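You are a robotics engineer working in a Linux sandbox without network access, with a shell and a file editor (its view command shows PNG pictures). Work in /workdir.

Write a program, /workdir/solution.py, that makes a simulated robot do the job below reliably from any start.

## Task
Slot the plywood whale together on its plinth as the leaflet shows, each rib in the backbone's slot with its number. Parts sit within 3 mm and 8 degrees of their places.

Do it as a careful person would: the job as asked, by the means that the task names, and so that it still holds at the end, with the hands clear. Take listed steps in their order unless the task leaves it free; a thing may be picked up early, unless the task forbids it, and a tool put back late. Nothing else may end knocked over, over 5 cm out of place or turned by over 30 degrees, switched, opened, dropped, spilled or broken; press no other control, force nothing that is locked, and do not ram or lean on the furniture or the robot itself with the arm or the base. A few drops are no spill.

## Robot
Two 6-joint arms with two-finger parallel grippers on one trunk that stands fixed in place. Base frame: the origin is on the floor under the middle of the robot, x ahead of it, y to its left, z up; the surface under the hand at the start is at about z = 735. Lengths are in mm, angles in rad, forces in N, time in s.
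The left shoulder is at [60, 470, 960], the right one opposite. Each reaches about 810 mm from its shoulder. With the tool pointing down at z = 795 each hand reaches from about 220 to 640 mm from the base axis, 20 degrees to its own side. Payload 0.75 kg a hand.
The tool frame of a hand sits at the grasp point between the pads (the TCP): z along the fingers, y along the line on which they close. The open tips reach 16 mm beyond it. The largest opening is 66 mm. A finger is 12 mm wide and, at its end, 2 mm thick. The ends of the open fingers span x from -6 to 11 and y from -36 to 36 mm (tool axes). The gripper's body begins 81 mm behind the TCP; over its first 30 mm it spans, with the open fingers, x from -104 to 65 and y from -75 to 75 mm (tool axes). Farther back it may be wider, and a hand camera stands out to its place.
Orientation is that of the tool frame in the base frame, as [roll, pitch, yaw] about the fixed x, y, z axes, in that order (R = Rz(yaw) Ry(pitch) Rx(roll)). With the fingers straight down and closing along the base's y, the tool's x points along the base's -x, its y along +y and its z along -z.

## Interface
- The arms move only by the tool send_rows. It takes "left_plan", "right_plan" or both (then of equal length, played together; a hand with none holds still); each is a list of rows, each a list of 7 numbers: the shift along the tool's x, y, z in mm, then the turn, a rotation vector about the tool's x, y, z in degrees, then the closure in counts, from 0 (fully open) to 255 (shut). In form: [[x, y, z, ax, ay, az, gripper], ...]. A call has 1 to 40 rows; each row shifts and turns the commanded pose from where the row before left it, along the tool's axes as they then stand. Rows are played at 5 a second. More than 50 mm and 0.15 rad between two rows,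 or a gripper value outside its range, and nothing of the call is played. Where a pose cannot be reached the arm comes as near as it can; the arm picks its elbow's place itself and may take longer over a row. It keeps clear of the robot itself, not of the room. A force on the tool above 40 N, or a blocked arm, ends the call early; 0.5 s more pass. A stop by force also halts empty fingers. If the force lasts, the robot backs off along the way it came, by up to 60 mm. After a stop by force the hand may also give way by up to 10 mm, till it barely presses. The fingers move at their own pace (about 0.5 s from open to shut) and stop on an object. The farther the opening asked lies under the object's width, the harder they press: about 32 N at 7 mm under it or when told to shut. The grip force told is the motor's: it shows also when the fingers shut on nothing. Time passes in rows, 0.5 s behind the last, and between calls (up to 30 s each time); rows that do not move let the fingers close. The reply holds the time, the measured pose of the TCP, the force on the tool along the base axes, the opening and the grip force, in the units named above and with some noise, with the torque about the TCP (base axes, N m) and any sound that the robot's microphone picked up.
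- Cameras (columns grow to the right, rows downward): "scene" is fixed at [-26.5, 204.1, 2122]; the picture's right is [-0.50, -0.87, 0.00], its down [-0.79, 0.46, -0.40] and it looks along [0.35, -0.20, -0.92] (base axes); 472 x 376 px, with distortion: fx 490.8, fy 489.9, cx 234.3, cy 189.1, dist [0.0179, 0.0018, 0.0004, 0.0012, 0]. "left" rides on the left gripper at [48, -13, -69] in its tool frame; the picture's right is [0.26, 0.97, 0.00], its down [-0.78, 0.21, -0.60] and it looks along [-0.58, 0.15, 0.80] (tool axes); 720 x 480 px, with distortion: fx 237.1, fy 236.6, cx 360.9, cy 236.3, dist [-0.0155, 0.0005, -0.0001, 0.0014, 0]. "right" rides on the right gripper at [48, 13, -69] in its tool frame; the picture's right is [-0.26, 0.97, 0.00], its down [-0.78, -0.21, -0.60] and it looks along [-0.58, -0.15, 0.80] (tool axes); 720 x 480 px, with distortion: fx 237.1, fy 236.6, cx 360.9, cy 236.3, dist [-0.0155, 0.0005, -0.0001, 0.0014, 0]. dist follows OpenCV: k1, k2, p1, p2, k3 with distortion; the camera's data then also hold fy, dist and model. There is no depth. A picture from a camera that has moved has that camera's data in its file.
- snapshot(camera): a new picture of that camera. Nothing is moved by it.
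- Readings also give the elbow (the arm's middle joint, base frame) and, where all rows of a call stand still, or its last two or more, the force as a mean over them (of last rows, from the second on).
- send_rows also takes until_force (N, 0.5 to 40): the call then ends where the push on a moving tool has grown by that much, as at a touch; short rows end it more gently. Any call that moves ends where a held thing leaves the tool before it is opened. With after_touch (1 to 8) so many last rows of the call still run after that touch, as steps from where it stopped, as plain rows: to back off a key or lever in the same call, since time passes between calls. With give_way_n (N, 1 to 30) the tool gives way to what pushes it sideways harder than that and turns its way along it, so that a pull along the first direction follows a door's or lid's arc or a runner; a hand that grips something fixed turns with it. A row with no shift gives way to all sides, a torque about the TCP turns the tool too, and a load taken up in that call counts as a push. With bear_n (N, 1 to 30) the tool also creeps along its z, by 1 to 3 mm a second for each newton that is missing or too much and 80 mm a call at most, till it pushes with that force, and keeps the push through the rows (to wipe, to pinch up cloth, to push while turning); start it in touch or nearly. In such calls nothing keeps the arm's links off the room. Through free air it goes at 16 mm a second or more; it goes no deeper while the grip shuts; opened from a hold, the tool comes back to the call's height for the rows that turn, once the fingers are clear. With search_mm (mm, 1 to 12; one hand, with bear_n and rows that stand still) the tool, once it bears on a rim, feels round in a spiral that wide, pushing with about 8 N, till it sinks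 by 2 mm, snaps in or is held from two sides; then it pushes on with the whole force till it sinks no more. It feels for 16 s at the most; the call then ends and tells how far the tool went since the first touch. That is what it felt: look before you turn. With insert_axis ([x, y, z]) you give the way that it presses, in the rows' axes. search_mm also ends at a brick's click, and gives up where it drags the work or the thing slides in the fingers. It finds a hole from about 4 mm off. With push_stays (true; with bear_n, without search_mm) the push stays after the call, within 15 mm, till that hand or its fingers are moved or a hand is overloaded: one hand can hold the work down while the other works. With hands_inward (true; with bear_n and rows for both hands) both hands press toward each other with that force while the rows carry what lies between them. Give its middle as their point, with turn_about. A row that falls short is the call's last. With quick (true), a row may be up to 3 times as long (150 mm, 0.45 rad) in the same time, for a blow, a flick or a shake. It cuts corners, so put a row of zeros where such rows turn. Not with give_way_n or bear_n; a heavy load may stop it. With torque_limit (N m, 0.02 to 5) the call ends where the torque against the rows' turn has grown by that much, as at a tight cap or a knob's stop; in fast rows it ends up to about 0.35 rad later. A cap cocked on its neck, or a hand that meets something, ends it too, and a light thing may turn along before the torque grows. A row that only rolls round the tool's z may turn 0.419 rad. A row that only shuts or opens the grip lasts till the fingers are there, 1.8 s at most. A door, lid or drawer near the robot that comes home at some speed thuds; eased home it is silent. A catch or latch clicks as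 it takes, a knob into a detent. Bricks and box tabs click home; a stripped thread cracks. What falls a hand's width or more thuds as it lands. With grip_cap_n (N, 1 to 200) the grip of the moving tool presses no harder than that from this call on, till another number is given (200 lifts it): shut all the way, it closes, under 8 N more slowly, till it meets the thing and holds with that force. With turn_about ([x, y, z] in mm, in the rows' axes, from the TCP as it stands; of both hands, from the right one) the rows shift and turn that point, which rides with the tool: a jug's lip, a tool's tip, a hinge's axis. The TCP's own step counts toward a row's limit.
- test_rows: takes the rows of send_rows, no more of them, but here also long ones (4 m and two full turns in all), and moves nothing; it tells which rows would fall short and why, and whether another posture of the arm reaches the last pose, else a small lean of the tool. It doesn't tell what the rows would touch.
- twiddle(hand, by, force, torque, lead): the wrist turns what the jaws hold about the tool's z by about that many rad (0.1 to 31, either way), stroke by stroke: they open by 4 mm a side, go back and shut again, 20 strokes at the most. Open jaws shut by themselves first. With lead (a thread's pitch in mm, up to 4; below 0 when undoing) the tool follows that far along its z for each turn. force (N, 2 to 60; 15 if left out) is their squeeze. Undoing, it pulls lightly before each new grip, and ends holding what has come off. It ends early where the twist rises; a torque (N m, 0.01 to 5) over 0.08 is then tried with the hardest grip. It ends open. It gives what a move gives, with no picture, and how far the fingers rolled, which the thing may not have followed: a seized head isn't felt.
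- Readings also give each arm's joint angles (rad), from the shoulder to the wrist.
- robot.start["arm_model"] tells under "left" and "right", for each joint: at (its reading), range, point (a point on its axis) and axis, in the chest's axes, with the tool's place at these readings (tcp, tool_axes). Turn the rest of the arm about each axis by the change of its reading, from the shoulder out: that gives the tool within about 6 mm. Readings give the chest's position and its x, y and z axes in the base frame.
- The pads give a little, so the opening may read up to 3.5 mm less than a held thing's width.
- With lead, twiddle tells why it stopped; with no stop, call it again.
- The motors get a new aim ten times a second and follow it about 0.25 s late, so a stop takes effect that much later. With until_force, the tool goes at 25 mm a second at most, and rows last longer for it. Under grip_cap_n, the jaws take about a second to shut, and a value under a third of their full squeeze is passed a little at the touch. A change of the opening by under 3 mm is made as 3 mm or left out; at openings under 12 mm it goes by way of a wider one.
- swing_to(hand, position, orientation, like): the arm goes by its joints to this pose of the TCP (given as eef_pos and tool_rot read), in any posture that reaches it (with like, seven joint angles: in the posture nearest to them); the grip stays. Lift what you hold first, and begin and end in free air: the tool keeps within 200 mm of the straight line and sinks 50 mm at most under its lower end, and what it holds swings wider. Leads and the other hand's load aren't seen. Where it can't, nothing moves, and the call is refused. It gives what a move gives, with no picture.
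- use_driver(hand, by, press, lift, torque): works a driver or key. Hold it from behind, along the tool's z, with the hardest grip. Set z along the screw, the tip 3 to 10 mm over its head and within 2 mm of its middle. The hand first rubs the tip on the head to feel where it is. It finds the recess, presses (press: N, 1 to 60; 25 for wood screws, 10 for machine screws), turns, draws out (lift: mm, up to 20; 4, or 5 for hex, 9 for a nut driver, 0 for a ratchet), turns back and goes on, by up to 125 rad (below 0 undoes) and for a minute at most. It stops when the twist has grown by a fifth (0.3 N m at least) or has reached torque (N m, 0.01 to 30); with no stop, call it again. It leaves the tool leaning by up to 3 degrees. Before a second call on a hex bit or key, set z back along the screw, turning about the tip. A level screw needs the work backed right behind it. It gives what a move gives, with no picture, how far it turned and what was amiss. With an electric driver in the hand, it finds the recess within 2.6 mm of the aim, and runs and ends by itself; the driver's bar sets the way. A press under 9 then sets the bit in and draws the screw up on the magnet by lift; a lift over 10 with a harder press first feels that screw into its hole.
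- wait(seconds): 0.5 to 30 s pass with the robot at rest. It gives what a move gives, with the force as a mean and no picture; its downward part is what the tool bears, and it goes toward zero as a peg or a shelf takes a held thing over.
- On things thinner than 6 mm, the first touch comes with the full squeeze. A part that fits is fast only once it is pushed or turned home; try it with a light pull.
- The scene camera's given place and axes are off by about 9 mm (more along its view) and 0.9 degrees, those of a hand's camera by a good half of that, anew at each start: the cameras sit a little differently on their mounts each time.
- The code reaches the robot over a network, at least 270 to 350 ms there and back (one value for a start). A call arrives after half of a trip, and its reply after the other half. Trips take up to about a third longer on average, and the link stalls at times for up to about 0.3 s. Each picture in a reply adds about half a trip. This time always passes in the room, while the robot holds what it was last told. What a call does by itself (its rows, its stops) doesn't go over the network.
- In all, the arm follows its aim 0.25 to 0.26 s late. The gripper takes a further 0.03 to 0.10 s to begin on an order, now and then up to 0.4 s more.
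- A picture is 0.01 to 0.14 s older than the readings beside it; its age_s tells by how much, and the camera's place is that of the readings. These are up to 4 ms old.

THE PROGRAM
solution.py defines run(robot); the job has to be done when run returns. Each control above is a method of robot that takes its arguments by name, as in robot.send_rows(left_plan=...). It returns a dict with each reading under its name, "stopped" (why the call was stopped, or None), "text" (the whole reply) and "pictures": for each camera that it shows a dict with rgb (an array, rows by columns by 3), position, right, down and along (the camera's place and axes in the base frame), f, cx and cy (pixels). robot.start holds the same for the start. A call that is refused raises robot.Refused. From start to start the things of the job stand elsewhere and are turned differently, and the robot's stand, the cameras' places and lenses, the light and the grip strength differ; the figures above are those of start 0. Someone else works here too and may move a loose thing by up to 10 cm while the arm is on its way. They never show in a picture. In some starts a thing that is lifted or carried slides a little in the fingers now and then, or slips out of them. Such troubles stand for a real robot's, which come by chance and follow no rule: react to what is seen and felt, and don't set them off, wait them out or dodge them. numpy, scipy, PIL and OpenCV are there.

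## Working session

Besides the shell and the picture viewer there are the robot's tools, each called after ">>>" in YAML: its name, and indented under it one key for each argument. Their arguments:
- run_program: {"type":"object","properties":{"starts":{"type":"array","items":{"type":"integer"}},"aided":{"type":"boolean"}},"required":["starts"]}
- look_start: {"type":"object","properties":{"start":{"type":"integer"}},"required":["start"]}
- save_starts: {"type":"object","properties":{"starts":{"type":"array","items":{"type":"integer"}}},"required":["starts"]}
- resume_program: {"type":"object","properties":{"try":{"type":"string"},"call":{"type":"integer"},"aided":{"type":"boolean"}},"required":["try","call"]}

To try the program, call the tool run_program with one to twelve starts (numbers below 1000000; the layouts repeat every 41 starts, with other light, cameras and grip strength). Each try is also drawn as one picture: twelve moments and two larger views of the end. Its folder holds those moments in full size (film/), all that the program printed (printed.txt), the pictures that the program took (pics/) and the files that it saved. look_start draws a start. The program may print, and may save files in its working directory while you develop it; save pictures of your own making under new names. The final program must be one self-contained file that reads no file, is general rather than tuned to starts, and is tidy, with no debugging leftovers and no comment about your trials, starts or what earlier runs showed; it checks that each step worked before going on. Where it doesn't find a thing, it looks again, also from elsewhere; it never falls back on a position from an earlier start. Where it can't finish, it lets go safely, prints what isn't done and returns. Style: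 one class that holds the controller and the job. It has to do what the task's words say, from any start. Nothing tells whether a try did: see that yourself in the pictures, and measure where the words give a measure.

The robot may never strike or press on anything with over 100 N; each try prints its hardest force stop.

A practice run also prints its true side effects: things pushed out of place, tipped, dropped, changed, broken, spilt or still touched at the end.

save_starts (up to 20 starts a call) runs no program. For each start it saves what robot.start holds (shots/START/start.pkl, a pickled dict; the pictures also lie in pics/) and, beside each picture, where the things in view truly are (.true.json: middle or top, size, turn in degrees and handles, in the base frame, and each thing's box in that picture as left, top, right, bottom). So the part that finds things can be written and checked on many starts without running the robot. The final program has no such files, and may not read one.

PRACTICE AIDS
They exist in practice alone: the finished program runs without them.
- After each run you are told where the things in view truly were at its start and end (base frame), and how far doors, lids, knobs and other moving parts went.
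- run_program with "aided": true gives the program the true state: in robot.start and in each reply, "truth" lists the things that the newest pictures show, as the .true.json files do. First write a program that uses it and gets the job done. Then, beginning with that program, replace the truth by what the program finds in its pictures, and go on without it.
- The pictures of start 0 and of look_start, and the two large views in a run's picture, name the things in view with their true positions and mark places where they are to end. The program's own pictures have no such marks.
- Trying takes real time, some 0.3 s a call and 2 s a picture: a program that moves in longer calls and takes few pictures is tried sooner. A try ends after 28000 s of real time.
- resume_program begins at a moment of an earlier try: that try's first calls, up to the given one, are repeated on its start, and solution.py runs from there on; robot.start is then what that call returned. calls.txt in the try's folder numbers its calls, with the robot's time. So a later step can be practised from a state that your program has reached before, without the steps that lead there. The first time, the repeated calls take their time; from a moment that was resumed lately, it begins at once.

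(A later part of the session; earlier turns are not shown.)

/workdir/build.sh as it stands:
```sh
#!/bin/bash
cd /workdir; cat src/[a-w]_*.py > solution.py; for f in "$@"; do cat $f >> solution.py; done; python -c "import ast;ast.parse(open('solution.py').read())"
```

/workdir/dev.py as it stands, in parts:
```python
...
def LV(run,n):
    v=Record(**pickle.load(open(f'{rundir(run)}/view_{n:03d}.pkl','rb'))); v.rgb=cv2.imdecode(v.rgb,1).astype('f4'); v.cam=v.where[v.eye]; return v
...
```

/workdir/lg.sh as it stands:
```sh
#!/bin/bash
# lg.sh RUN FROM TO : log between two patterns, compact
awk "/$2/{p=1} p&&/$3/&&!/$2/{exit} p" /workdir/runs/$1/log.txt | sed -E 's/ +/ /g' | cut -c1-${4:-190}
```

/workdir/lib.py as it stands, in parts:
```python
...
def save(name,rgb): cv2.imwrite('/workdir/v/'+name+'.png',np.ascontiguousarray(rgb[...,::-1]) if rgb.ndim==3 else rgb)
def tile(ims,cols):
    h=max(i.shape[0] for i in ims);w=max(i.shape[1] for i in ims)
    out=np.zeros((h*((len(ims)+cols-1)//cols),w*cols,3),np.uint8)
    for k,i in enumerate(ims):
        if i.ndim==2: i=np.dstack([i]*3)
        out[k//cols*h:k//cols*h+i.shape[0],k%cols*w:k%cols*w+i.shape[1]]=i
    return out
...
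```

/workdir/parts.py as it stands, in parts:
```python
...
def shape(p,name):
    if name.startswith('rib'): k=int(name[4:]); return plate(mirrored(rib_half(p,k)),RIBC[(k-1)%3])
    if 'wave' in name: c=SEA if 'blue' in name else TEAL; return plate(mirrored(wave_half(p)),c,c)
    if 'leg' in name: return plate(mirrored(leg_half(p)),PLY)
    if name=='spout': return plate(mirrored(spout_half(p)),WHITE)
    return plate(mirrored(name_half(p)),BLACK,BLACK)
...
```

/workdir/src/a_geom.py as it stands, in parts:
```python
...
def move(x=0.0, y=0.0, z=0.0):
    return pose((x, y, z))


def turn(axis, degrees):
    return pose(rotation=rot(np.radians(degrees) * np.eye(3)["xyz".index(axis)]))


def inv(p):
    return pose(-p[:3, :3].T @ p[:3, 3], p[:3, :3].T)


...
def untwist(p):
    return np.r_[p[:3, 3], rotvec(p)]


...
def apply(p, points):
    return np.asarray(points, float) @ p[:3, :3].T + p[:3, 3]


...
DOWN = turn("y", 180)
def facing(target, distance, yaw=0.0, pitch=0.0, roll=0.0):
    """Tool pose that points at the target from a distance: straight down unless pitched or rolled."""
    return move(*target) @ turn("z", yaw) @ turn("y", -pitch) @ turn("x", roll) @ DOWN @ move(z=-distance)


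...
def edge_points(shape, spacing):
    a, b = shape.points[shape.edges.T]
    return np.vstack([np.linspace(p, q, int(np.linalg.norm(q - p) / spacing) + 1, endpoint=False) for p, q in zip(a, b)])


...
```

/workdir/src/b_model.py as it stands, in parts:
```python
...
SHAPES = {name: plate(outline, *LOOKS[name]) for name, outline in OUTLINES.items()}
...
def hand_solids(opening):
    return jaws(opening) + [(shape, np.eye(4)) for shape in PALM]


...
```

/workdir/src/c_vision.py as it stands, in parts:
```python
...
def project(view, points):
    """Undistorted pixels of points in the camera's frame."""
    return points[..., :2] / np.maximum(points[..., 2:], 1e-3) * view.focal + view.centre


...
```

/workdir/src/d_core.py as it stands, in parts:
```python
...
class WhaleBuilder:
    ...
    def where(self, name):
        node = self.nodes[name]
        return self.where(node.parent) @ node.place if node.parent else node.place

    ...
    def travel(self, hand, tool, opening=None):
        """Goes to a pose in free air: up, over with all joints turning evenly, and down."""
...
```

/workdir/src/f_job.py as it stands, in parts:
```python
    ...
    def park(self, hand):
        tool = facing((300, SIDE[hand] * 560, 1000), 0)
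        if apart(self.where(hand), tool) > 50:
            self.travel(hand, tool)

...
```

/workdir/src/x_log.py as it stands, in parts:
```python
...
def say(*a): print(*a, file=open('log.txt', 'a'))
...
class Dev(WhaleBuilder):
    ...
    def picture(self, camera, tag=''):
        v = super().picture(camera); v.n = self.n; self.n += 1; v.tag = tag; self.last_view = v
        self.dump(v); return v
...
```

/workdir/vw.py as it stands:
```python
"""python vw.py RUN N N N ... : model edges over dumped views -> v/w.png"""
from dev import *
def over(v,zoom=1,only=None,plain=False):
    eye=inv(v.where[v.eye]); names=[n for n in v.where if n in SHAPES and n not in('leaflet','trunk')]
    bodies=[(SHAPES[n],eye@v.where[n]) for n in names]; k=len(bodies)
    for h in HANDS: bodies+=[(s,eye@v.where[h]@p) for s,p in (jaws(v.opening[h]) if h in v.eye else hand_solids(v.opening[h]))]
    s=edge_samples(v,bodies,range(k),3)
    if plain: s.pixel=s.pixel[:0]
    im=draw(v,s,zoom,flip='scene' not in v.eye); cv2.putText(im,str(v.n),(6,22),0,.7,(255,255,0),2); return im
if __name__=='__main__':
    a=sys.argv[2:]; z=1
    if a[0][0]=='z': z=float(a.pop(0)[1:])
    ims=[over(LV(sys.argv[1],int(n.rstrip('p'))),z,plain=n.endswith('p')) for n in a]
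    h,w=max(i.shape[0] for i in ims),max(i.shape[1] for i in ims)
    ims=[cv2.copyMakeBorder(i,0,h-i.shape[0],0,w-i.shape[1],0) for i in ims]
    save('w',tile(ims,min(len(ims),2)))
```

View /workdir/v/w1.png

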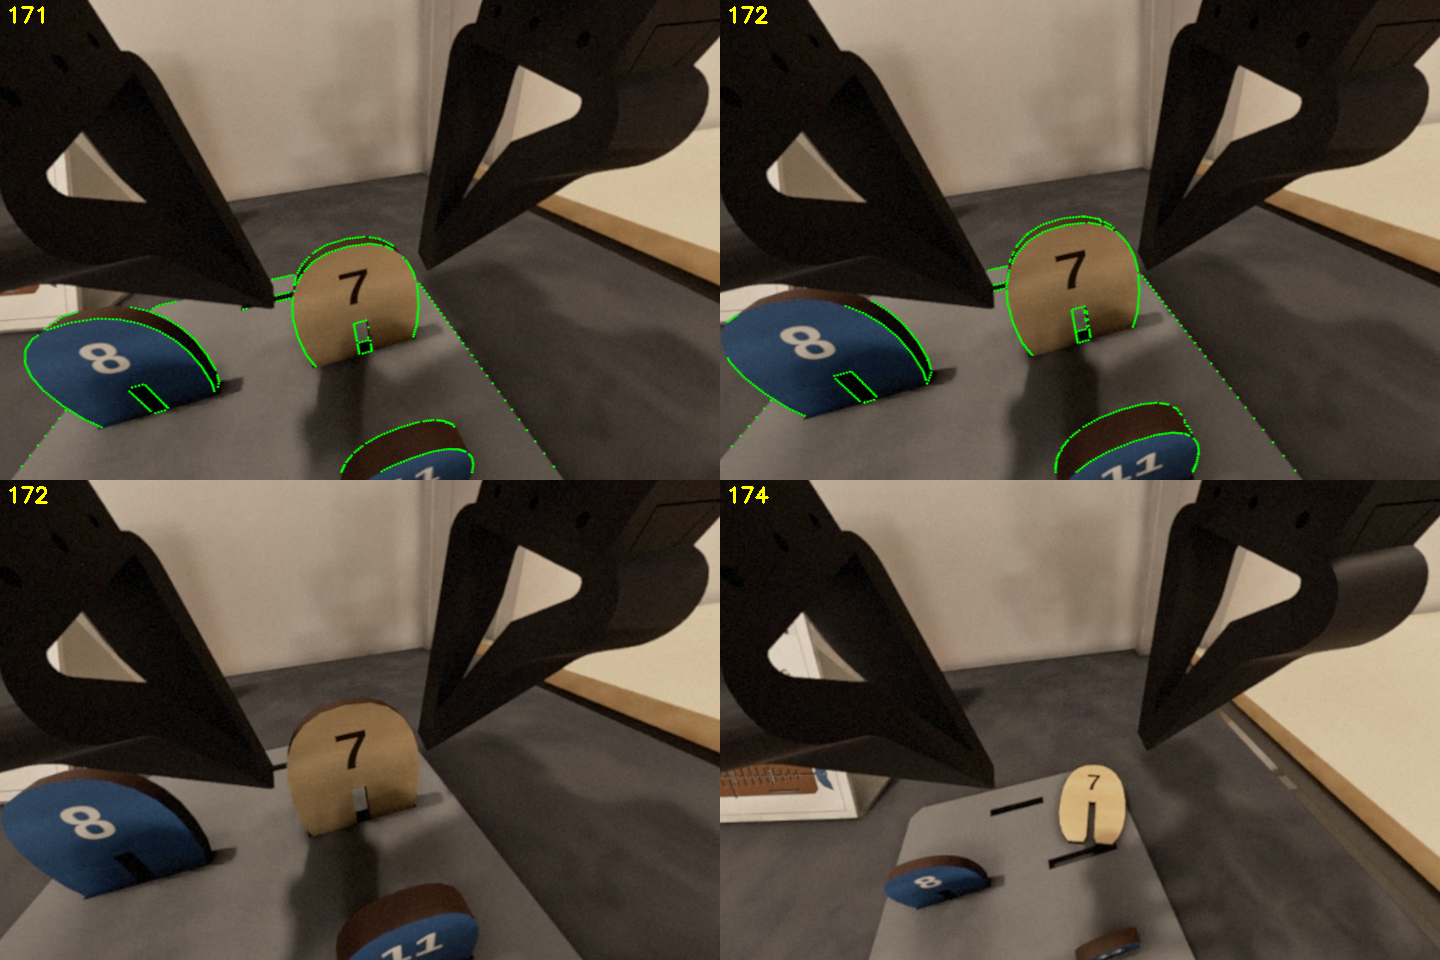

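```bash
cd /workdir && export OMP_NUM_THREADS=1 && cat > sl.py <<'E'
"""python sl.py RUNDIRS : jumps of the part in the hand"""
import re,sys,numpy as np
for d in sys.argv[1:]:
    last=None; out=[]
    for l in open(d+'/log.txt'):
        if l.startswith('====='): name=l[6:].split(' [')[0]; last=np.zeros(6)
        if '> hand_over' in l: last=None
        if 'grip miss' in l: last=np.zeros(6); first=True
        if l.startswith('   in hand'):
            v=np.array(re.findall(r'-?\d+\.?\d*',l),float)
            if last is not None and (abs(v-last)[:3].max()>(2.5 if first else 1) or abs(v-last)[3:].max()>(4 if first else 2)): out.append((name,'first' if first else '',(v-last).round(1).tolist()))
            last=v; first=False
    print(d,out)
E
python sl.py runs/027_start{8,2,4,7,12} runs/025_start*; grep -E "===== rib" runs/0{19,20,21,22,23,24,25}_*/log.txt | sed -E 's/array|np.float64| +//g' | grep -E ",(3|4|5|6)[0-9]\.[0-9]+\)" | cut -c1-150
```

```text
runs/027_start8 []
runs/027_start2 [('name plate', 'first', [-3.6, 0.1, 1.6, -3.7, 2.8, 0.8]), ('name plate', '', [-0.2, -0.3, -1.4, 3.7, -1.2, -0.2]), ('name plate', '', [3.7, 0.6, -0.5, -4.4, -4.0, -1.0])]
runs/027_start4 [('teal wave', '', [0.3, 0.1, 1.2, -0.5, 3.0, 0.0])]
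runs/027_start7 [('rib 4', '', [-0.2, -0.0, 0.8, 0.1, -3.5, 0.1])]
runs/027_start12 [('rib 4', '', [2.1, -0.1, 3.8, -1.0, -3.4, -0.1])]
runs/025_start12 [('name plate', '', [0.8, 0.2, 0.5, -3.2, 1.0, 2.0]), ('name plate', '', [0.4, -0.6, 0.6, 2.8, 2.2, -0.8]), ('teal wave', '', [1.7, 0.2, -1.7, -0.1, -1.5, 0.3]), ('teal wave', '', [1.9, 0.2, -1.7, -0.1, -2.5, 0.3])]
runs/025_start2 [('backbone', '', [0.3, 0.1, 0.1, 0.1, -3.3, 0.0]), ('rib 4', '', [0.2, 0.3, 2.6, 0.3, 0.1, -0.0]), ('fluke', 'first', [0.1, 0.6, -1.8, 7.1, 0.2, -0.2])]
runs/025_start3 []
runs/025_start4 [('teal wave', '', [0.3, 0.1, -2.1, 0.7, -1.5, 0.5])]
runs/025_start7 [('name plate', '', [1.1, 0.0, 0.8, -0.2, -0.4, -0.3])]
runs/025_start8 [('name plate', '', [0.2, -0.2, 2.8, -3.0, -0.6, -0.6]), ('name plate', '', [0.1, 0.1, 0.8, -3.2, -1.2, -0.3]), ('name plate', '', [0.2, -0.6, 1.3, 2.8, 1.2, 0.4])]
runs/019_start4/log.txt:=====rib1[('left',([0.,0.,33.58,-127.28,127.28,0.]),51.8)]
runs/019_start8/log.txt:=====rib1[('left',([0.,0.,33.58,120.95,-120.95,12.71]),51.8)]
runs/019_start8/log.txt:=====rib9[('right',([0.,0.,30.43,120.95,-120.95,12.71]),45.0)]
runs/019_start8/log.txt:=====rib10[('right',([0.,0.,27.43,120.95,-120.95,12.71]),39.8)]
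runs/019_start8/log.txt:=====rib11[('right',([0.,0.,24.8,-127.28,127.28,0.]),35.8)]
runs/019_start8/log.txt:=====rib12[('right',([0.,0.,32.16,120.95,-120.95,12.71]),30.8)]
runs/025_start2/log.txt:=====rib9[('right',([0.,0.,30.43,120.95,-120.95,12.71]),45.0)]
runs/025_start2/log.txt:=====rib10[('right',([0.,0.,27.43,120.95,-120.95,12.71]),39.8)]
runs/025_start2/log.txt:=====rib11[('right',([0.,0.,24.8,-127.28,127.28,0.]),35.8)]
runs/025_start2/log.txt:=====rib12[('right',([0.,0.,32.16,120.95,-120.95,12.71]),30.8)]
runs/025_start8/log.txt:=====rib1[('left',([0.,0.,33.58,120.95,-120.95,12.71]),51.8)]
```

View /workdir/v/w.png

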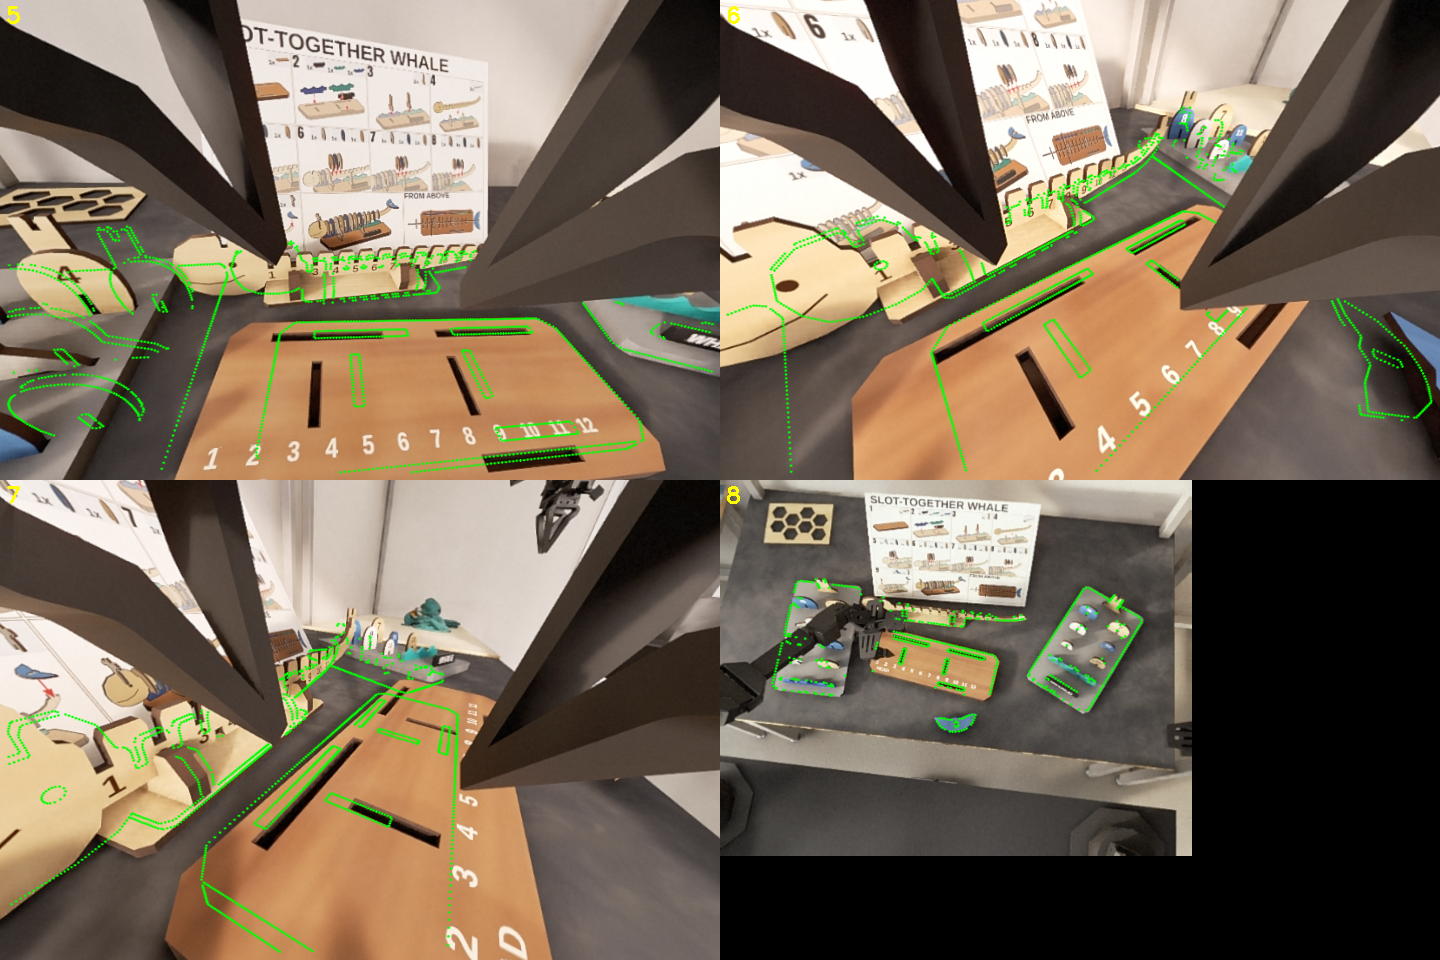

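```bash
cd /workdir && export OMP_NUM_THREADS=1 && for a in "027_start12 rib.4" "027_start7 rib.4" "027_start4 teal" "025_start2 rib.4" "025_start2 backbone"; do set -- $a; echo $a; ./lg.sh $1 "===== $2" "placed" 100 | grep -E "in hand|^ at |> (set_in|pick|hand_over)" | awk '{printf "%s; ", $0}' | sed 's/in hand//g' | cut -c1-620; echo; done; grep -E "===== rib" runs/027_*/log.txt | sed -E 's/array|np.float64| +//g' | grep -E ",(3|4|5|6)[0-9]\.[0-9]+\)" | cut -c6-100
```

```text
027_start12 rib.4
 > pick left rib 4;   [ 0.37 0.16 1.96 1.26 1.33 -0.22];  > set_in left rib 4;   [ 2.47 0.04 5.73 0.31 -2.08 -0.31];   [ 2.47 0.01 5.73 0.2 -2.13 -0.32];   [ 2.48 0. 5.73 0.16 -2.17 -0.31];  at 59 [-0.18 -0.06 -0.52 -0.25 0.22 -0.04] seat off [0.59 0.29 0.03];   [ 2.49 -0.01 5.75 0.2 -2.06 -0.3 ];  at 42 [-0.48 -0.36 1.12 -0.23 0.52 0.2 ] seat off [ 0.41 0.2 -0.05];   [ 2.44 0.01 5.99 0.19 -2.16 -0.33];  at 21 [-0.09 0.2 0.83 -0.4 -0.25 0.1 ] seat off [0.7 0.19 0.03];   [ 2.45 0.02 5.99 0.18 -2.12 -0.34];  at 10 [ 0.04 -0.32 0.15 -0.49 -0.38 0.17] seat off [0.58 0.24 0.02];   [ 2.56 0.03 5.99 0.18 -1.85 -0.39];  

027_start7 rib.4
 > pick left rib 4;   [ 1.41 -0.03 0.34 -0.28 0.93 0.08];  > set_in left rib 4;   [ 1.22 -0.07 1.18 -0.21 -2.57 0.14];   [ 1.26 -0.06 1.15 -0.21 -2.62 0.14];   [ 1.26 -0.05 1.17 -0.18 -2.6 0.13];  at 59 [-0.71 0.51 -1.01 -0.24 0.32 0.2 ] seat off [0.27 0.71 0.14];   [ 1.28 -0.06 1.14 -0.16 -2.65 0.13];  at 42 [-0.6 0.26 0.36 -0.27 0.42 0.15] seat off [0.33 0.68 0.14];   [ 1.24 -0.08 1.16 -0.2 -2.62 0.14];  at 21 [ 0.32 0.02 0.06 -0.41 0.17 -0.16] seat off [0.38 0.38 0.12];   [ 1.26 -0.07 1.13 -0.19 -2.63 0.11];  at 10 [-0.25 0.4 0.38 0.2 0.33 0.21] seat off [0.31 0.51 0.23];   [ 1.36 -0.1 1.07 -0.2 -2.66 0.14];  

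027_start4 teal
 > pick right teal wave;   [ 0.97 0.01 -0.31 -0.21 -3.14 -0.03];  > set_in right teal wave;   [ 0.98 0.02 -0.35 -0.12 -3.35 -0.05];   [ 1.02 0.06 -0.48 -0.08 -3.35 -0.02];   [ 1.31 0.13 0.75 -0.57 -0.34 -0.02];  at 16 [ 1.42 -1.64 -4.05 -0.39 -2.62 0.26] seat off [0. 0. 0.];   [ 1.59 0.13 -0.15 -0.61 -0.08 0.06];  at 5 [ 0.08 -0.05 1.39 0.15 -0.42 -0.21] seat off [0. 0. 0.];   [ 1.96 0.16 -0.52 -0.56 0.27 0.11];  at 1 [ 1.27 0.06 -0.53 0.12 0.04 -0.27] seat off [0. 0. 0.]; 

025_start2 rib.4
 > pick left rib 4;   [-0.03 -0.06 1.21 0.03 0.83 0.26];  > set_in left rib 4;   [ 0.08 -0.02 1.45 0.07 0.74 0.25];   [0.12 0.02 1.6 0.11 0.68 0.23];   [0.2 0.05 1.69 0.16 0.55 0.19];  at 59 [ 2.81 -1.44 -0. 2.28 2.36 0.98] seat off [-0.12 0.33 -0.31];   [0.35 0.06 1.74 0.19 0.28 0.16];  at 42 [ 2.42 -1.83 11.56 2.17 2.96 1.18] seat off [ 0.36 0.02 -0.63];   [0.25 0.07 1.72 0.22 0.27 0.17];  at 42 [ 3.43 -1.87 11.83 2.35 2.06 1.27] seat off [ 0.17 -0.22 -0.67];   [0.25 0.11 1.95 0.25 0.36 0.14];   [0.21 0.13 1.95 0.27 0.4 0.12];   [0.19 0.15 2.03 0.28 0.46 0.1 ];  at 59 [ 7.15 -5.37 1.3 2.62 2.91 1.67] seat off [

025_start2 backbone
 > pick left backbone;   [-1.48 -0.06 0.07 -0.04 0.75 -0.06];  > set_in left backbone;   [-1.59 -0.08 -0.04 -0.04 0.64 -0.03];   [-1.6 -0.07 -0.06 -0.04 0.65 -0.02];   [-1.58 -0.06 -0.06 -0.03 0.67 -0.02];  at 26 [-0.35 0.79 0.61 -0.79 0.51 -1.29] seat off [0. 0. 0.];   [-1.51 -0.05 0.05 -0. 0.94 -0.01];  at 12 [-1.07 1.15 0.59 -0.86 0.78 -0.86] seat off [0. 0. 0.];   [-1.46 -0.06 0.02 0.02 0.01 0.03];  at 1 [ 0.6 1.3 13.37 -0.32 -0.55 -0.96] seat off [0. 0. 0.];   [-1.53 -0.12 0.07 -0.04 -1.18 0.03];  at 1 [ 1.21 0.89 15.08 -0.46 -1.7 -0.91] seat off [0. 0. 0.];   [-1.64 -0.14 -0.19 -0.03 -1.7 0.06];   [-1.7 -0.

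027_start12/log.txt:=====rib1[('left',([0.,0.,33.58,-127.28,127.28,0.]),51.8)]
027_start12/log.txt:=====rib4[('left',([0.,0.,51.01,-114.04,114.04,24.24]),62.8)]
027_start12/log.txt:=====rib5[('left',([0.,0.,50.07,-114.04,114.04,24.24]),60.8)]
027_start12/log.txt:=====rib7[('right',([0.,0.,46.17,-114.04,114.04,24.24]),53.8),('left',([-17
027_start12/log.txt:=====rib7[('right',([0.,0.,46.17,-120.95,120.95,12.71]),53.8),('left',([17.
027_start12/log.txt:=====rib7[('right',([0.,0.,46.17,-114.04,114.04,24.24]),53.8),('left',([17.
027_start2/log.txt:=====rib9[('right',([0.,0.,30.43,120.95,-120.95,12.71]),45.0)]
027_start2/log.txt:=====rib10[('right',([0.,0.,27.43,120.95,-120.95,12.71]),39.8)]
027_start2/log.txt:=====rib11[('right',([0.,0.,24.8,-127.28,127.28,0.]),35.8)]
027_start2/log.txt:=====rib12[('right',([0.,0.,32.16,120.95,-120.95,12.71]),30.8)]
027_start4/log.txt:=====rib1[('left',([0.,0.,33.58,-127.28,127.28,0.]),51.8)]
027_start4/log.txt:=====rib12[('right',([0.,0.,32.16,-114.04,-114.04,-24.24]),30.8)]
027_start7/log.txt:=====rib1[('left',([0.,0.,33.58,120.95,-120.95,12.71]),51.8)]
027_start7/log.txt:=====rib4[('left',([0.,0.,41.01,-114.04,114.04,24.24]),63.8)]
027_start7/log.txt:=====rib5[('left',([0.,0.,40.07,-114.04,114.04,24.24]),61.8)]
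027_start7/log.txt:=====rib8[('right',([0.,0.,43.49,-114.04,-114.04,-24.24]),48.8),('left',([15
027_start7/log.txt:=====rib8[('right',([0.,0.,43.49,-106.65,106.65,34.65]),48.8),('left',([-15.
027_start7/log.txt:=====rib8[('right',([0.,0.,43.49,-106.65,-106.65,-34.65]),48.8),('left',([15
027_start8/log.txt:=====rib1[('left',([0.,0.,33.58,120.95,-120.95,12.71]),51.8)]
027_start8/log.txt:=====rib9[('right',([0.,0.,30.43,120.95,-120.95,12.71]),45.0)]
027_start8/log.txt:=====rib10[('right',([0.,0.,27.43,120.95,-120.95,12.71]),39.8)]
027_start8/log.txt:=====rib11[('right',([0.,0.,24.8,-127.28,127.28,0.]),35.8)]
027_start8/log.txt:=====rib12[('right',([0.,0.,32.16,120.95,-120.95,12.71]),30.8)]
```

```bash
cd /workdir && export OMP_NUM_THREADS=1 && ./lg.sh 027_start8 "===== fluke" "NOT SEATED" 170 | grep -v "> adv" | sed -E 's/sag \[[^]]*\]//' | head -42;  awk '/===== fluke/{n++} n>=2' runs/027_start8/log.txt | grep -E "reg|=====|found|!!" | sed -E 's/ +/ /g' | cut -c1-150 | head; python vw.py 027_start8 $(./lg.sh 027_start8 "===== fluke" "Traceback" | grep -oE "reg [0-9]+" | awk '{print $2}' | uniq | sed -n '3p;4p;5p;7p')
```

```text
===== fluke [('right', array([ 0. , -0.39, -1.41, -116. , -0. , -0. ]), np.float64(34.44753611972497))]
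 > pick right fluke
 > travel left
l t 2478.4 at [ 302.3 559.1 1000.6] lag [ 6 7 -9 0 3 10]  F [6.3, 2.4, 2.9] op 0.0 
 > travel right 42.44753611972497
r t 2489.5 at [269.6 -50.9 842.2] lag [ 4 1 -16 16 8 -13]  F [0.4, -0.1, 2.1] op 42.6 
 > grip right fluke
 reg 258 right camera fluke:77/96 moved [ 2.48 1.9 2.49 0.18 1.87 -0.34]
r t 2491.8 at [267.9 -51.8 840.6] lag [ 2 3 -23 19 12 -5]  F [1.5, 1.6, 2.3] op 42.6 
r t 2493.5 at [257.6 -56.5 820.2] lag [ 5 5 -8 16 0 -7]  F [2.5, 4.2, 1.4] op 42.6 
r t 2495.0 at [250.6 -54.6 812.1] lag [ 3 -2 -10 12 3 -6]  F [2.2, 3.1, 2.5] op 42.6 
r t 2496.6 at [247.8 -54.8 798.4] lag [ 3 -10 3 14 -6 -8]  F [-0.5, -0.1, 2.6] op 42.6 
r t 2498.1 at [241.6 -55.3 789.7] lag [ 4 -5 -10 14 1 -10]  F [1.5, 1.6, 2.3] op 42.6 
 reg 259 right camera fluke:106/126 moved [ 0.01 1.6 -0.68 0.13 0.03 0.16]
r t 2500.3 at [239. -56.8 784.8] lag [ 4 -3 -11 14 8 -12]  F [-1.5, -1.0, 2.8] op 42.6 
r t 2501.8 at [238. -56.2 780.5] lag [ 4 -6 -9 20 0 -12]  F [1.9, 1.8, 2.2] op 42.6 
r t 2503.3 at [234.5 -55.8 775.1] lag [ 3 -4 -13 19 3 -13]  F [1.1, 1.8, 3.8] op 42.6 
 reg 260 right camera fluke:139/161 moved [-0.14 0.39 0.05 0.04 0.06 0.2 ]
r t 2505.5 at [233.9 -56.2 772. ] lag [ 1 -3 -14 22 2 -13]  F [1.7, 0.8, 2.7] op 42.6 
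r t 2507.0 at [231.9 -56.7 768.5] lag [ 2 1 -15 18 7 -11]  F [-0.9, 0.4, 2.9] op 42.6 
r t 2508.5 at [231.6 -56.7 768. ] lag [ 7 -5 -8 11 3 -5]  F [1.1, 1.1, 2.2] op 42.6 
r t 2510.0 at [231.1 -57.3 765.3] lag [ 8 -2 -12 11 5 -4]  F [1.6, 2.3, 2.0] op 42.6 
 reg 261 right camera fluke:168/204 moved [ 0.05 0.25 0.16 0.01 -0. 0.1 ]
r t 2512.2 at [229.4 -56.7 765.1] lag [ 4 -2 -10 13 5 -6]  F [1.5, -0.6, 2.8] op 42.6 
r t 2513.7 at [229.4 -57. 763.4] lag [ 6 -2 -16 17 11 -9]  F [1.3, 1.1, 4.4] op 42.4 
 grip miss [ 0.29 -0.68 -1.2 -0.63 0.47 0.07]
r t 2515.6 at [229.7 -56. 764.8] lag [ 7 -8 -12 12 5 -9]  F [2.0, 2.8, 8.6] op 5.5 
!! TROUBLE in grip Trouble the fingers have missed the fluke
 > recover fluke
r t 2517.3 at [228. -57.3 763.2] lag [ 6 -3 -12 11 10 -10]  F [-3.0, -4.0, 8.7] op 41.4 
 > back_off right 30 50
r t 2518.8 at [228.1 -57.8 763.6] lag [ 2 8 -3 14 3 -7]  F [-2.6, -3.8, 0.3] op 42.6 
r t 2520.3 at [230.5 -56.6 767.5] lag [-1 22 4 11 -4 -6]  F [-0.6, -0.8, -4.5] op 42.6 
r t 2521.9 at [234.2 -57.5 772.7] lag [ 0 28 -14 18 2 -8]  F [5.2, 8.3, -5.3] op 42.6 
r t 2523.4 at [236.3 -57.3 778.7] lag [ 0 23 2 14 -2 -9]  F [2.0, 4.1, -5.4] op 42.6 
r t 2524.8 at [238.3 -55.9 785. ] lag [ 0 18 3 11 -1 -2]  F [-1.3, -1.9, -3.4] op 42.6 
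r t 2526.4 at [240.5 -56.3 787.7] lag [-3 27 0 17 -3 -9]  F [-0.4, 0.5, -4.1] op 42.6 
r t 2527.9 at [240.9 -55.9 788.9] lag [-2 26 0 13 -4 -9]  F [0.4, 2.4, -5.0] op 42.6 
r t 2529.5 at [242.3 -56.9 792.1] lag [ -1 24 0 16 3 -10]  F [-1.5, -1.4, -3.4] op 42.6 
r t 2531.6 at [261.8 -55.2 832.4] lag [ -1 22 15 10 -11 0]  F [0.7, 0.3, -5.3] op 42.6 
 > travel right
r t 2538.0 at [ 301. -558.9 996.8] lag [ 9 11 1 -19 -2 15]  F [6.2, -1.7, 1.0] op 42.6 
===== fluke [('right', array([ 0. , -0.39, -1.41, -116. , -0. , -0. ]), np.float64(34.44753611972497))]
 reg 263 right camera fluke:48/109 moved [ 3.02 0.27 5.23 0.16 -1.92 -0. ]
 reg 263 right camera fluke:67/112 moved [ 4.53 4.42 4.56 0.42 -3.08 -0.96]
 reg 264 right camera fluke:70/160 moved [-0.68 0.62 -0.27 -0.08 0.44 0.21]
 reg 264 right camera fluke:87/136 moved [-0.45 4.05 -1.29 0.49 -0.51 -3.71]
 reg 265 right camera fluke:84/169 moved [-0.37 0.12 -0.12 0.29 -0.05 -0.51]
 reg 265 right camera fluke:107/174 moved [-1.97 2.24 -1.34 1.17 1.63 0.57]
!! TROUBLE in grip Trouble the fingers do not get to the fluke
found again plinth 0.81 [0. 0. 0. 0. 0. 0.]
found again rest 0.88 [0. 0. 0. 0. 0. 0.]
```

View /workdir/v/w.png

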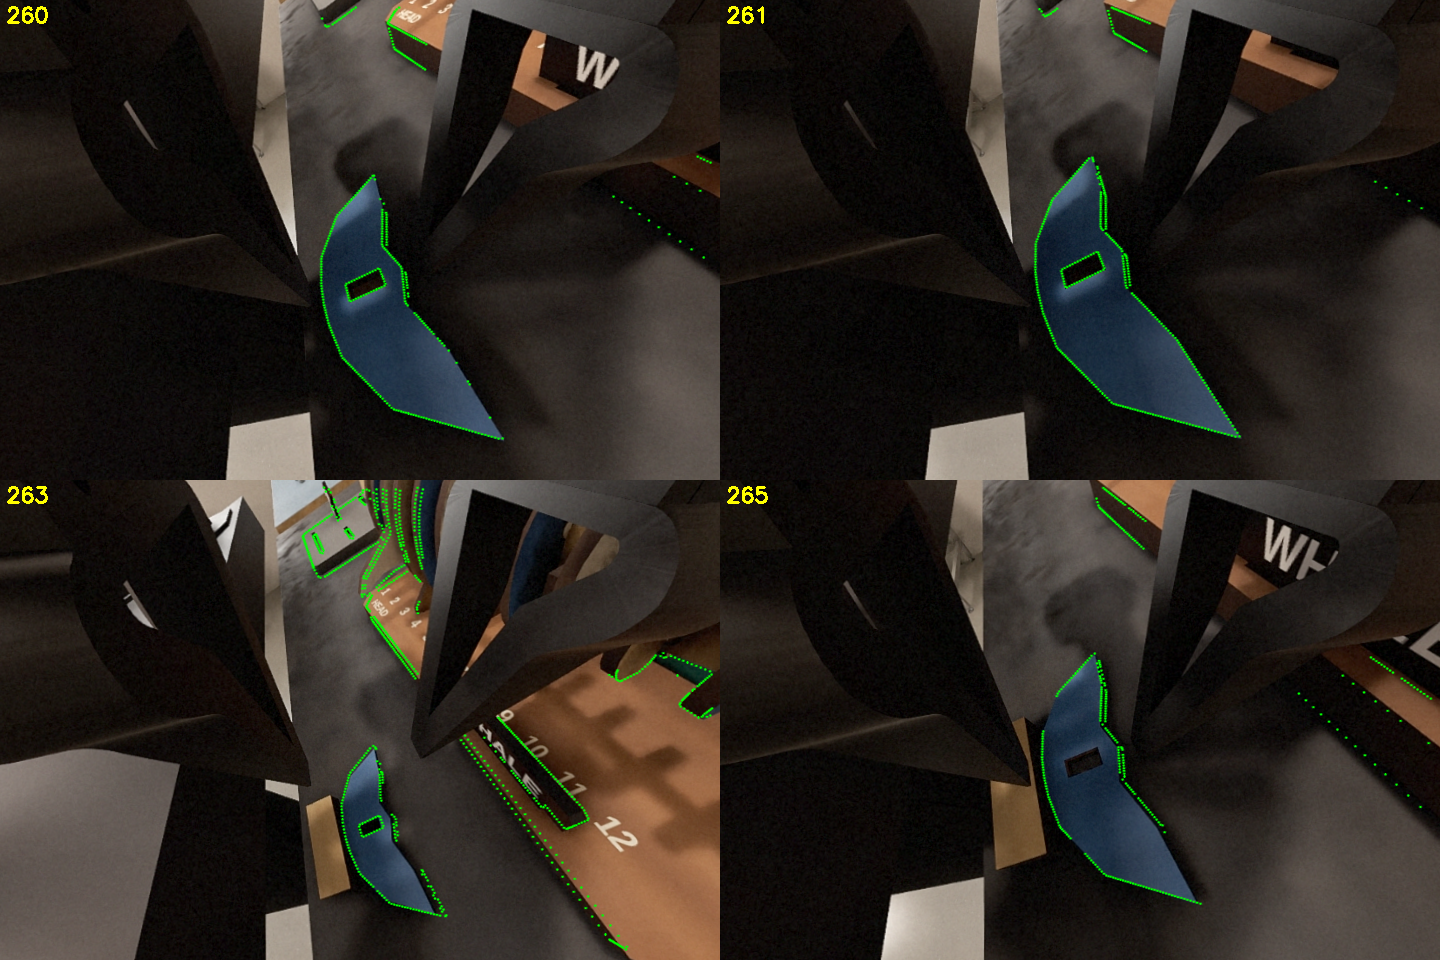

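```bash
cd /workdir && export OMP_NUM_THREADS=1 && cat > exp/stand.py <<'E'

def run(robot):
    b = Dev(robot)
    try:
        b.park('left'); b.travel('right', move(300, -57, 950) @ turn('z', 90) @ DOWN, 44)
        arm = b.arms['right']
        first = True
        for x in (200, 223, 245):
          for cant in (0, 8, 14):
            R = turn('y', cant) @ turn('z', 90) @ DOWN
            ps = [move(x, -57, z) @ R for z in [900, 850, 820, 800, *range(790, 728, -4)]]
            rows, last = [], arm.command
            for p in ps:
                s = untwist(inv(last) @ p); rows.append([*s[:3].round(2).tolist(), *np.degrees(s[3:]).round(3).tolist(), arm.grip]); last = p
            r = robot.test_rows(right_plan=rows)
            say('TEST', x, cant, r['text'][:500].replace('\n', ' | '))
        b.travel('left', facing((200, 100, 850), 200, -120, 30), 66); b.picture('left')
        b.travel('left', facing((200, 100, 850), 120, -100, 50), 66); b.picture('left')
        b.picture('right'); b.picture('scene')
    except Exception as e:
        say(traceback.format_exc()); print('EXC', repr(e))
E
./build.sh src/x_log.py exp/stand.py; grep -h "found block" runs/0{19,25,27}_*/log.txt | sed -E 's/ +/ /g' | sort -k3 | uniq | head -20
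```

```text
found block 0.81 [ 292.06 -142.58 735. -0. -0. -116.49]
found block 0.81 [226.36 -69.31 735. 0. 0. -87.03]
found block 0.82 [394.77 -10.12 735. 0. 0. -83.55]
found block 0.83 [400.84 74.3 735. 0. 0. -85.45]
found block 0.83 [407.47 -18.7 735. 0. 0. -80.01]
found block 0.84 [ 361.79 -103.96 735. 0. 0. -77.04]
found block 0.87 [ 291.28 -141.99 735. -0. -0. -116.49]
found block 0.88 [ 356.49 -104.02 735. 0. 0. -78.5 ]
found block 0.88 [227.1 -70.03 735. 0. 0. -85.03]
found block 0.89 [391.18 -10.49 735. 0. 0. -83.55]
found block 0.89 [407.93 -19.23 735. 0. 0. -80.03]
found block 0.9 [400.67 74.21 735. 0. 0. -86.98]
```

>>> run_program:
  starts: [8]
  aided: true

```text
start 8: the program ran to its end; ended at 26 s after 17 calls; force stops 0; side effects: none; picture: runs/028_start8/film.png
truly, at the start (base frame, mm): slotted plinth middle [378.0, 19.0, 745.0], turned -84.0 degrees; plywood leg middle [543.0, 434.0, 782.0], turned -89.0 degrees; plywood leg middle [553.0, -313.0, 782.0], turned -84.0 degrees; blue wave middle [273.0, 429.0, 757.0], turned -89.0 degrees; teal wave middle [338.0, -335.0, 757.0], turned -84.0 degrees; black name plate middle [284.0, -340.0, 756.0], turned -84.0 degrees; beige rib middle [328.0, 384.0, 772.0], turned -89.0 degrees; blue rib middle [382.0, 385.0, 776.0], turned -89.0 degrees; white flipper rib middle [435.0, 432.0, 779.0], turned -89.0 degrees; beige rib middle [490.0, 387.0, 780.0], turned -89.0 degrees; blue rib middle [488.0, 479.0, 779.0], turned -89.0 degrees; white rib middle [380.0, 477.0, 778.0], turned -89.0 degrees; beige rib middle [504.0, -364.0, 775.0], turned -84.0 degrees; blue rib middle [494.0, -273.0, 772.0], turned -84.0 degrees; white rib middle [440.0, -278.0, 769.0], turned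 -84.0 degrees; beige rib middle [396.0, -375.0, 766.0], turned -84.0 degrees
truly, at the end (base frame, mm): slotted plinth middle [378.0, 19.0, 745.0], turned -84.0 degrees; plywood leg middle [543.0, 434.0, 782.0], turned -89.0 degrees; plywood leg middle [553.0, -313.0, 782.0], turned -84.0 degrees; blue wave middle [273.0, 429.0, 757.0], turned -89.0 degrees; teal wave middle [338.0, -335.0, 757.0], turned -84.0 degrees; black name plate middle [284.0, -340.0, 756.0], turned -84.0 degrees; beige rib middle [328.0, 384.0, 772.0], turned -89.0 degrees; blue rib middle [382.0, 385.0, 776.0], turned -89.0 degrees; white flipper rib middle [435.0, 432.0, 779.0], turned -89.0 degrees; beige rib middle [490.0, 387.0, 780.0], turned -89.0 degrees; blue rib middle [488.0, 479.0, 779.0], turned -89.0 degrees; white rib middle [380.0, 477.0, 778.0], turned -89.0 degrees; beige rib middle [504.0, -364.0, 775.0], turned -84.0 degrees; blue rib middle [494.0, -273.0, 772.0], turned -84.0 degrees; white rib middle [440.0, -278.0, 769.0], turned -84.0 degrees; beige rib middle [396.0, -375.0, 766.0], turned -84.0 degrees
```

```bash
cd /workdir && export OMP_NUM_THREADS=1 && grep -E "TEST|Trace|Error" runs/028_start8/log.txt | cut -c1-420; python - <<'E'
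from vw import *
ims=[]
for n in (0,1,2,3):
    v=LV('028_start8',n); im=(255*(v.rgb/255)**0.6).astype('u1').copy()
    eye=inv(v.where[v.eye]); S=SHAPES['trunk']
    P=apply(eye@v.where['trunk'],edge_points(S,6)); P=P[P[:,2]>20]
    for p in project(v,P):
        if abs(p).max()<2000: cv2.circle(im,tuple(p.astype(int)),1,(0,255,0),-1)
    if n<3: im=im[::-1,::-1]
    ims.append(cv2.copyMakeBorder(im,0,480-im.shape[0],0,720-im.shape[1],0))
save('w',tile(ims,2))
E
```

```text
TEST 200 0 right hand would fall short: row 3, 4, 5, 6, 7, 8, 9, 10, 11, 12, 13, 14, 15, 16, 17, 18, 19, 20 (row 3: the arm would meet the robot's body; short by 21.0 mm and 0.0 rad; no clear posture reaches the last pose from here)
TEST 200 8 right hand would fall short: row 3, 4, 5, 6, 7, 8, 9, 10, 11, 12, 13, 14, 15, 16, 17, 18, 19, 20 (row 3: the arm would meet the robot's body; short by 20.0 mm and 0.0 rad; no clear posture reaches the last pose from here; it does with the tool turned by [0.0, 0.524, 0.0] rad about the base axes)
TEST 200 14 right hand would fall short: row 3, 4, 5, 6, 7, 8, 9, 10, 11, 12, 13, 14, 15, 16, 17, 18, 19, 20 (row 3: the arm would meet the robot's body; short by 23.0 mm and 0.0 rad; no clear posture reaches the last pose from here; it does with the tool turned by [-0.367, 0.367, 0.087] rad about the base axes)
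TEST 223 0 right hand would fall short: row 14, 15, 16, 17, 18, 19, 20 (row 14: the arm would meet the robot's body; short by 5.0 mm and 0.0 rad; no clear posture reaches the last pose from here; it does with the tool turned by [-0.367, 0.367, 0.0] rad about the base axes)
TEST 223 8 right hand would fall short: row 16, 17, 18, 19, 20 (row 16: the arm would meet the robot's body; short by 5.0 mm and 0.0 rad; no clear posture reaches the last pose from here; it does with the tool turned by [-0.192, 0.192, 0.017] rad about the base axes)
TEST 223 14 right hand would fall short: row 18, 19, 20 (row 18: the arm would meet the robot's body; short by 6.0 mm and 0.0 rad; no clear posture reaches the last pose from here; it does with the tool turned by [-0.175, 0.192, 0.035] rad about the base axes)
TEST 245 0 right hand would fall short: row 14, 15, 16, 17, 18, 19, 20 (row 14: the arm would meet the robot's body; short by 5.0 mm and 0.0 rad; no clear posture reaches the last pose from here; it does with the tool turned by [-0.192, 0.192, 0.0] rad about the base axes)
TEST 245 8 every row is in reach
TEST 245 14 every row is in reach
```

View /workdir/v/w.png

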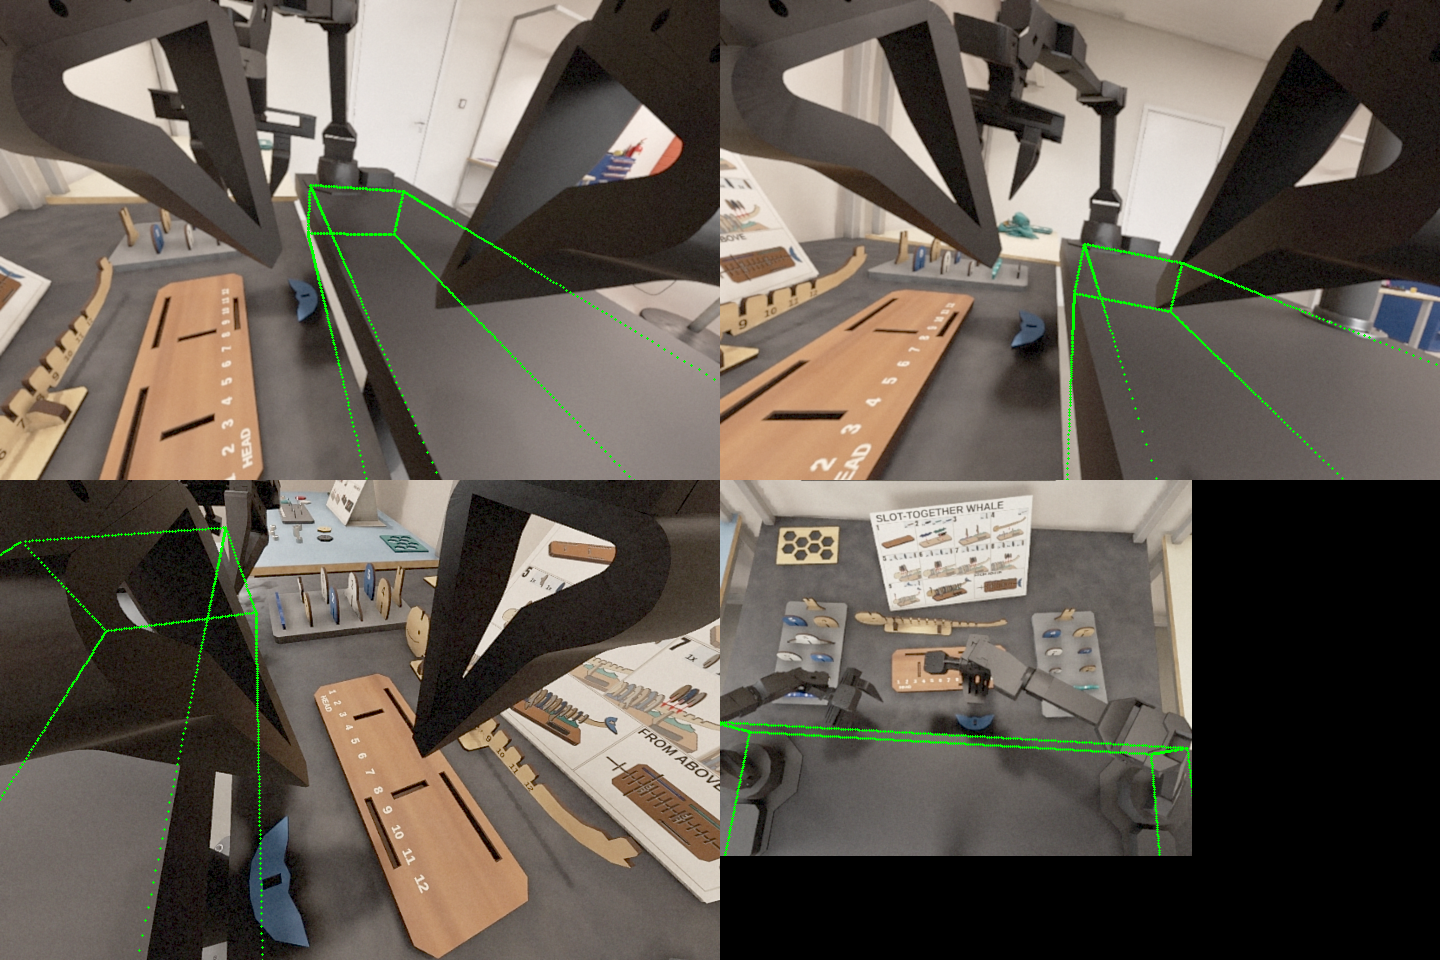

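```bash
cd /workdir && export OMP_NUM_THREADS=1 && python - <<'E'
from vw import *
ims=[]
for run,n,c,z in (('028_start8',1,(300,120),4),('026_start2',63,(390,250),4),('026_start2',65,(380,240),4)):
  for ov in (0,1):
    v=LV(run,n); im=(255*(v.rgb/255)**0.5).astype('u1')
    im=cv2.resize(im,None,fx=z,fy=z,interpolation=cv2.INTER_CUBIC)
    eye=inv(v.where[v.eye])
    if ov:
      for k,(S,p) in enumerate(hand_solids(v.opening['right'])[:5]):
        P=project(v,apply(eye@v.where['right']@p,S.points))
        for a,b in S.edges: cv2.line(im,tuple((P[a]*z).astype(int)),tuple((P[b]*z).astype(int)),[(0,255,0),(255,60,60),(0,255,0),(255,60,60),(80,160,255)][k],1)
    im=im[::-1,::-1]; x,y=c
    ims.append(im[(y-95)*z:(y+105)*z,(x-75)*z:(x+75)*z])
save('w',tile(ims[0::2]+ims[1::2],3))
E
```

```text
(no output)
```

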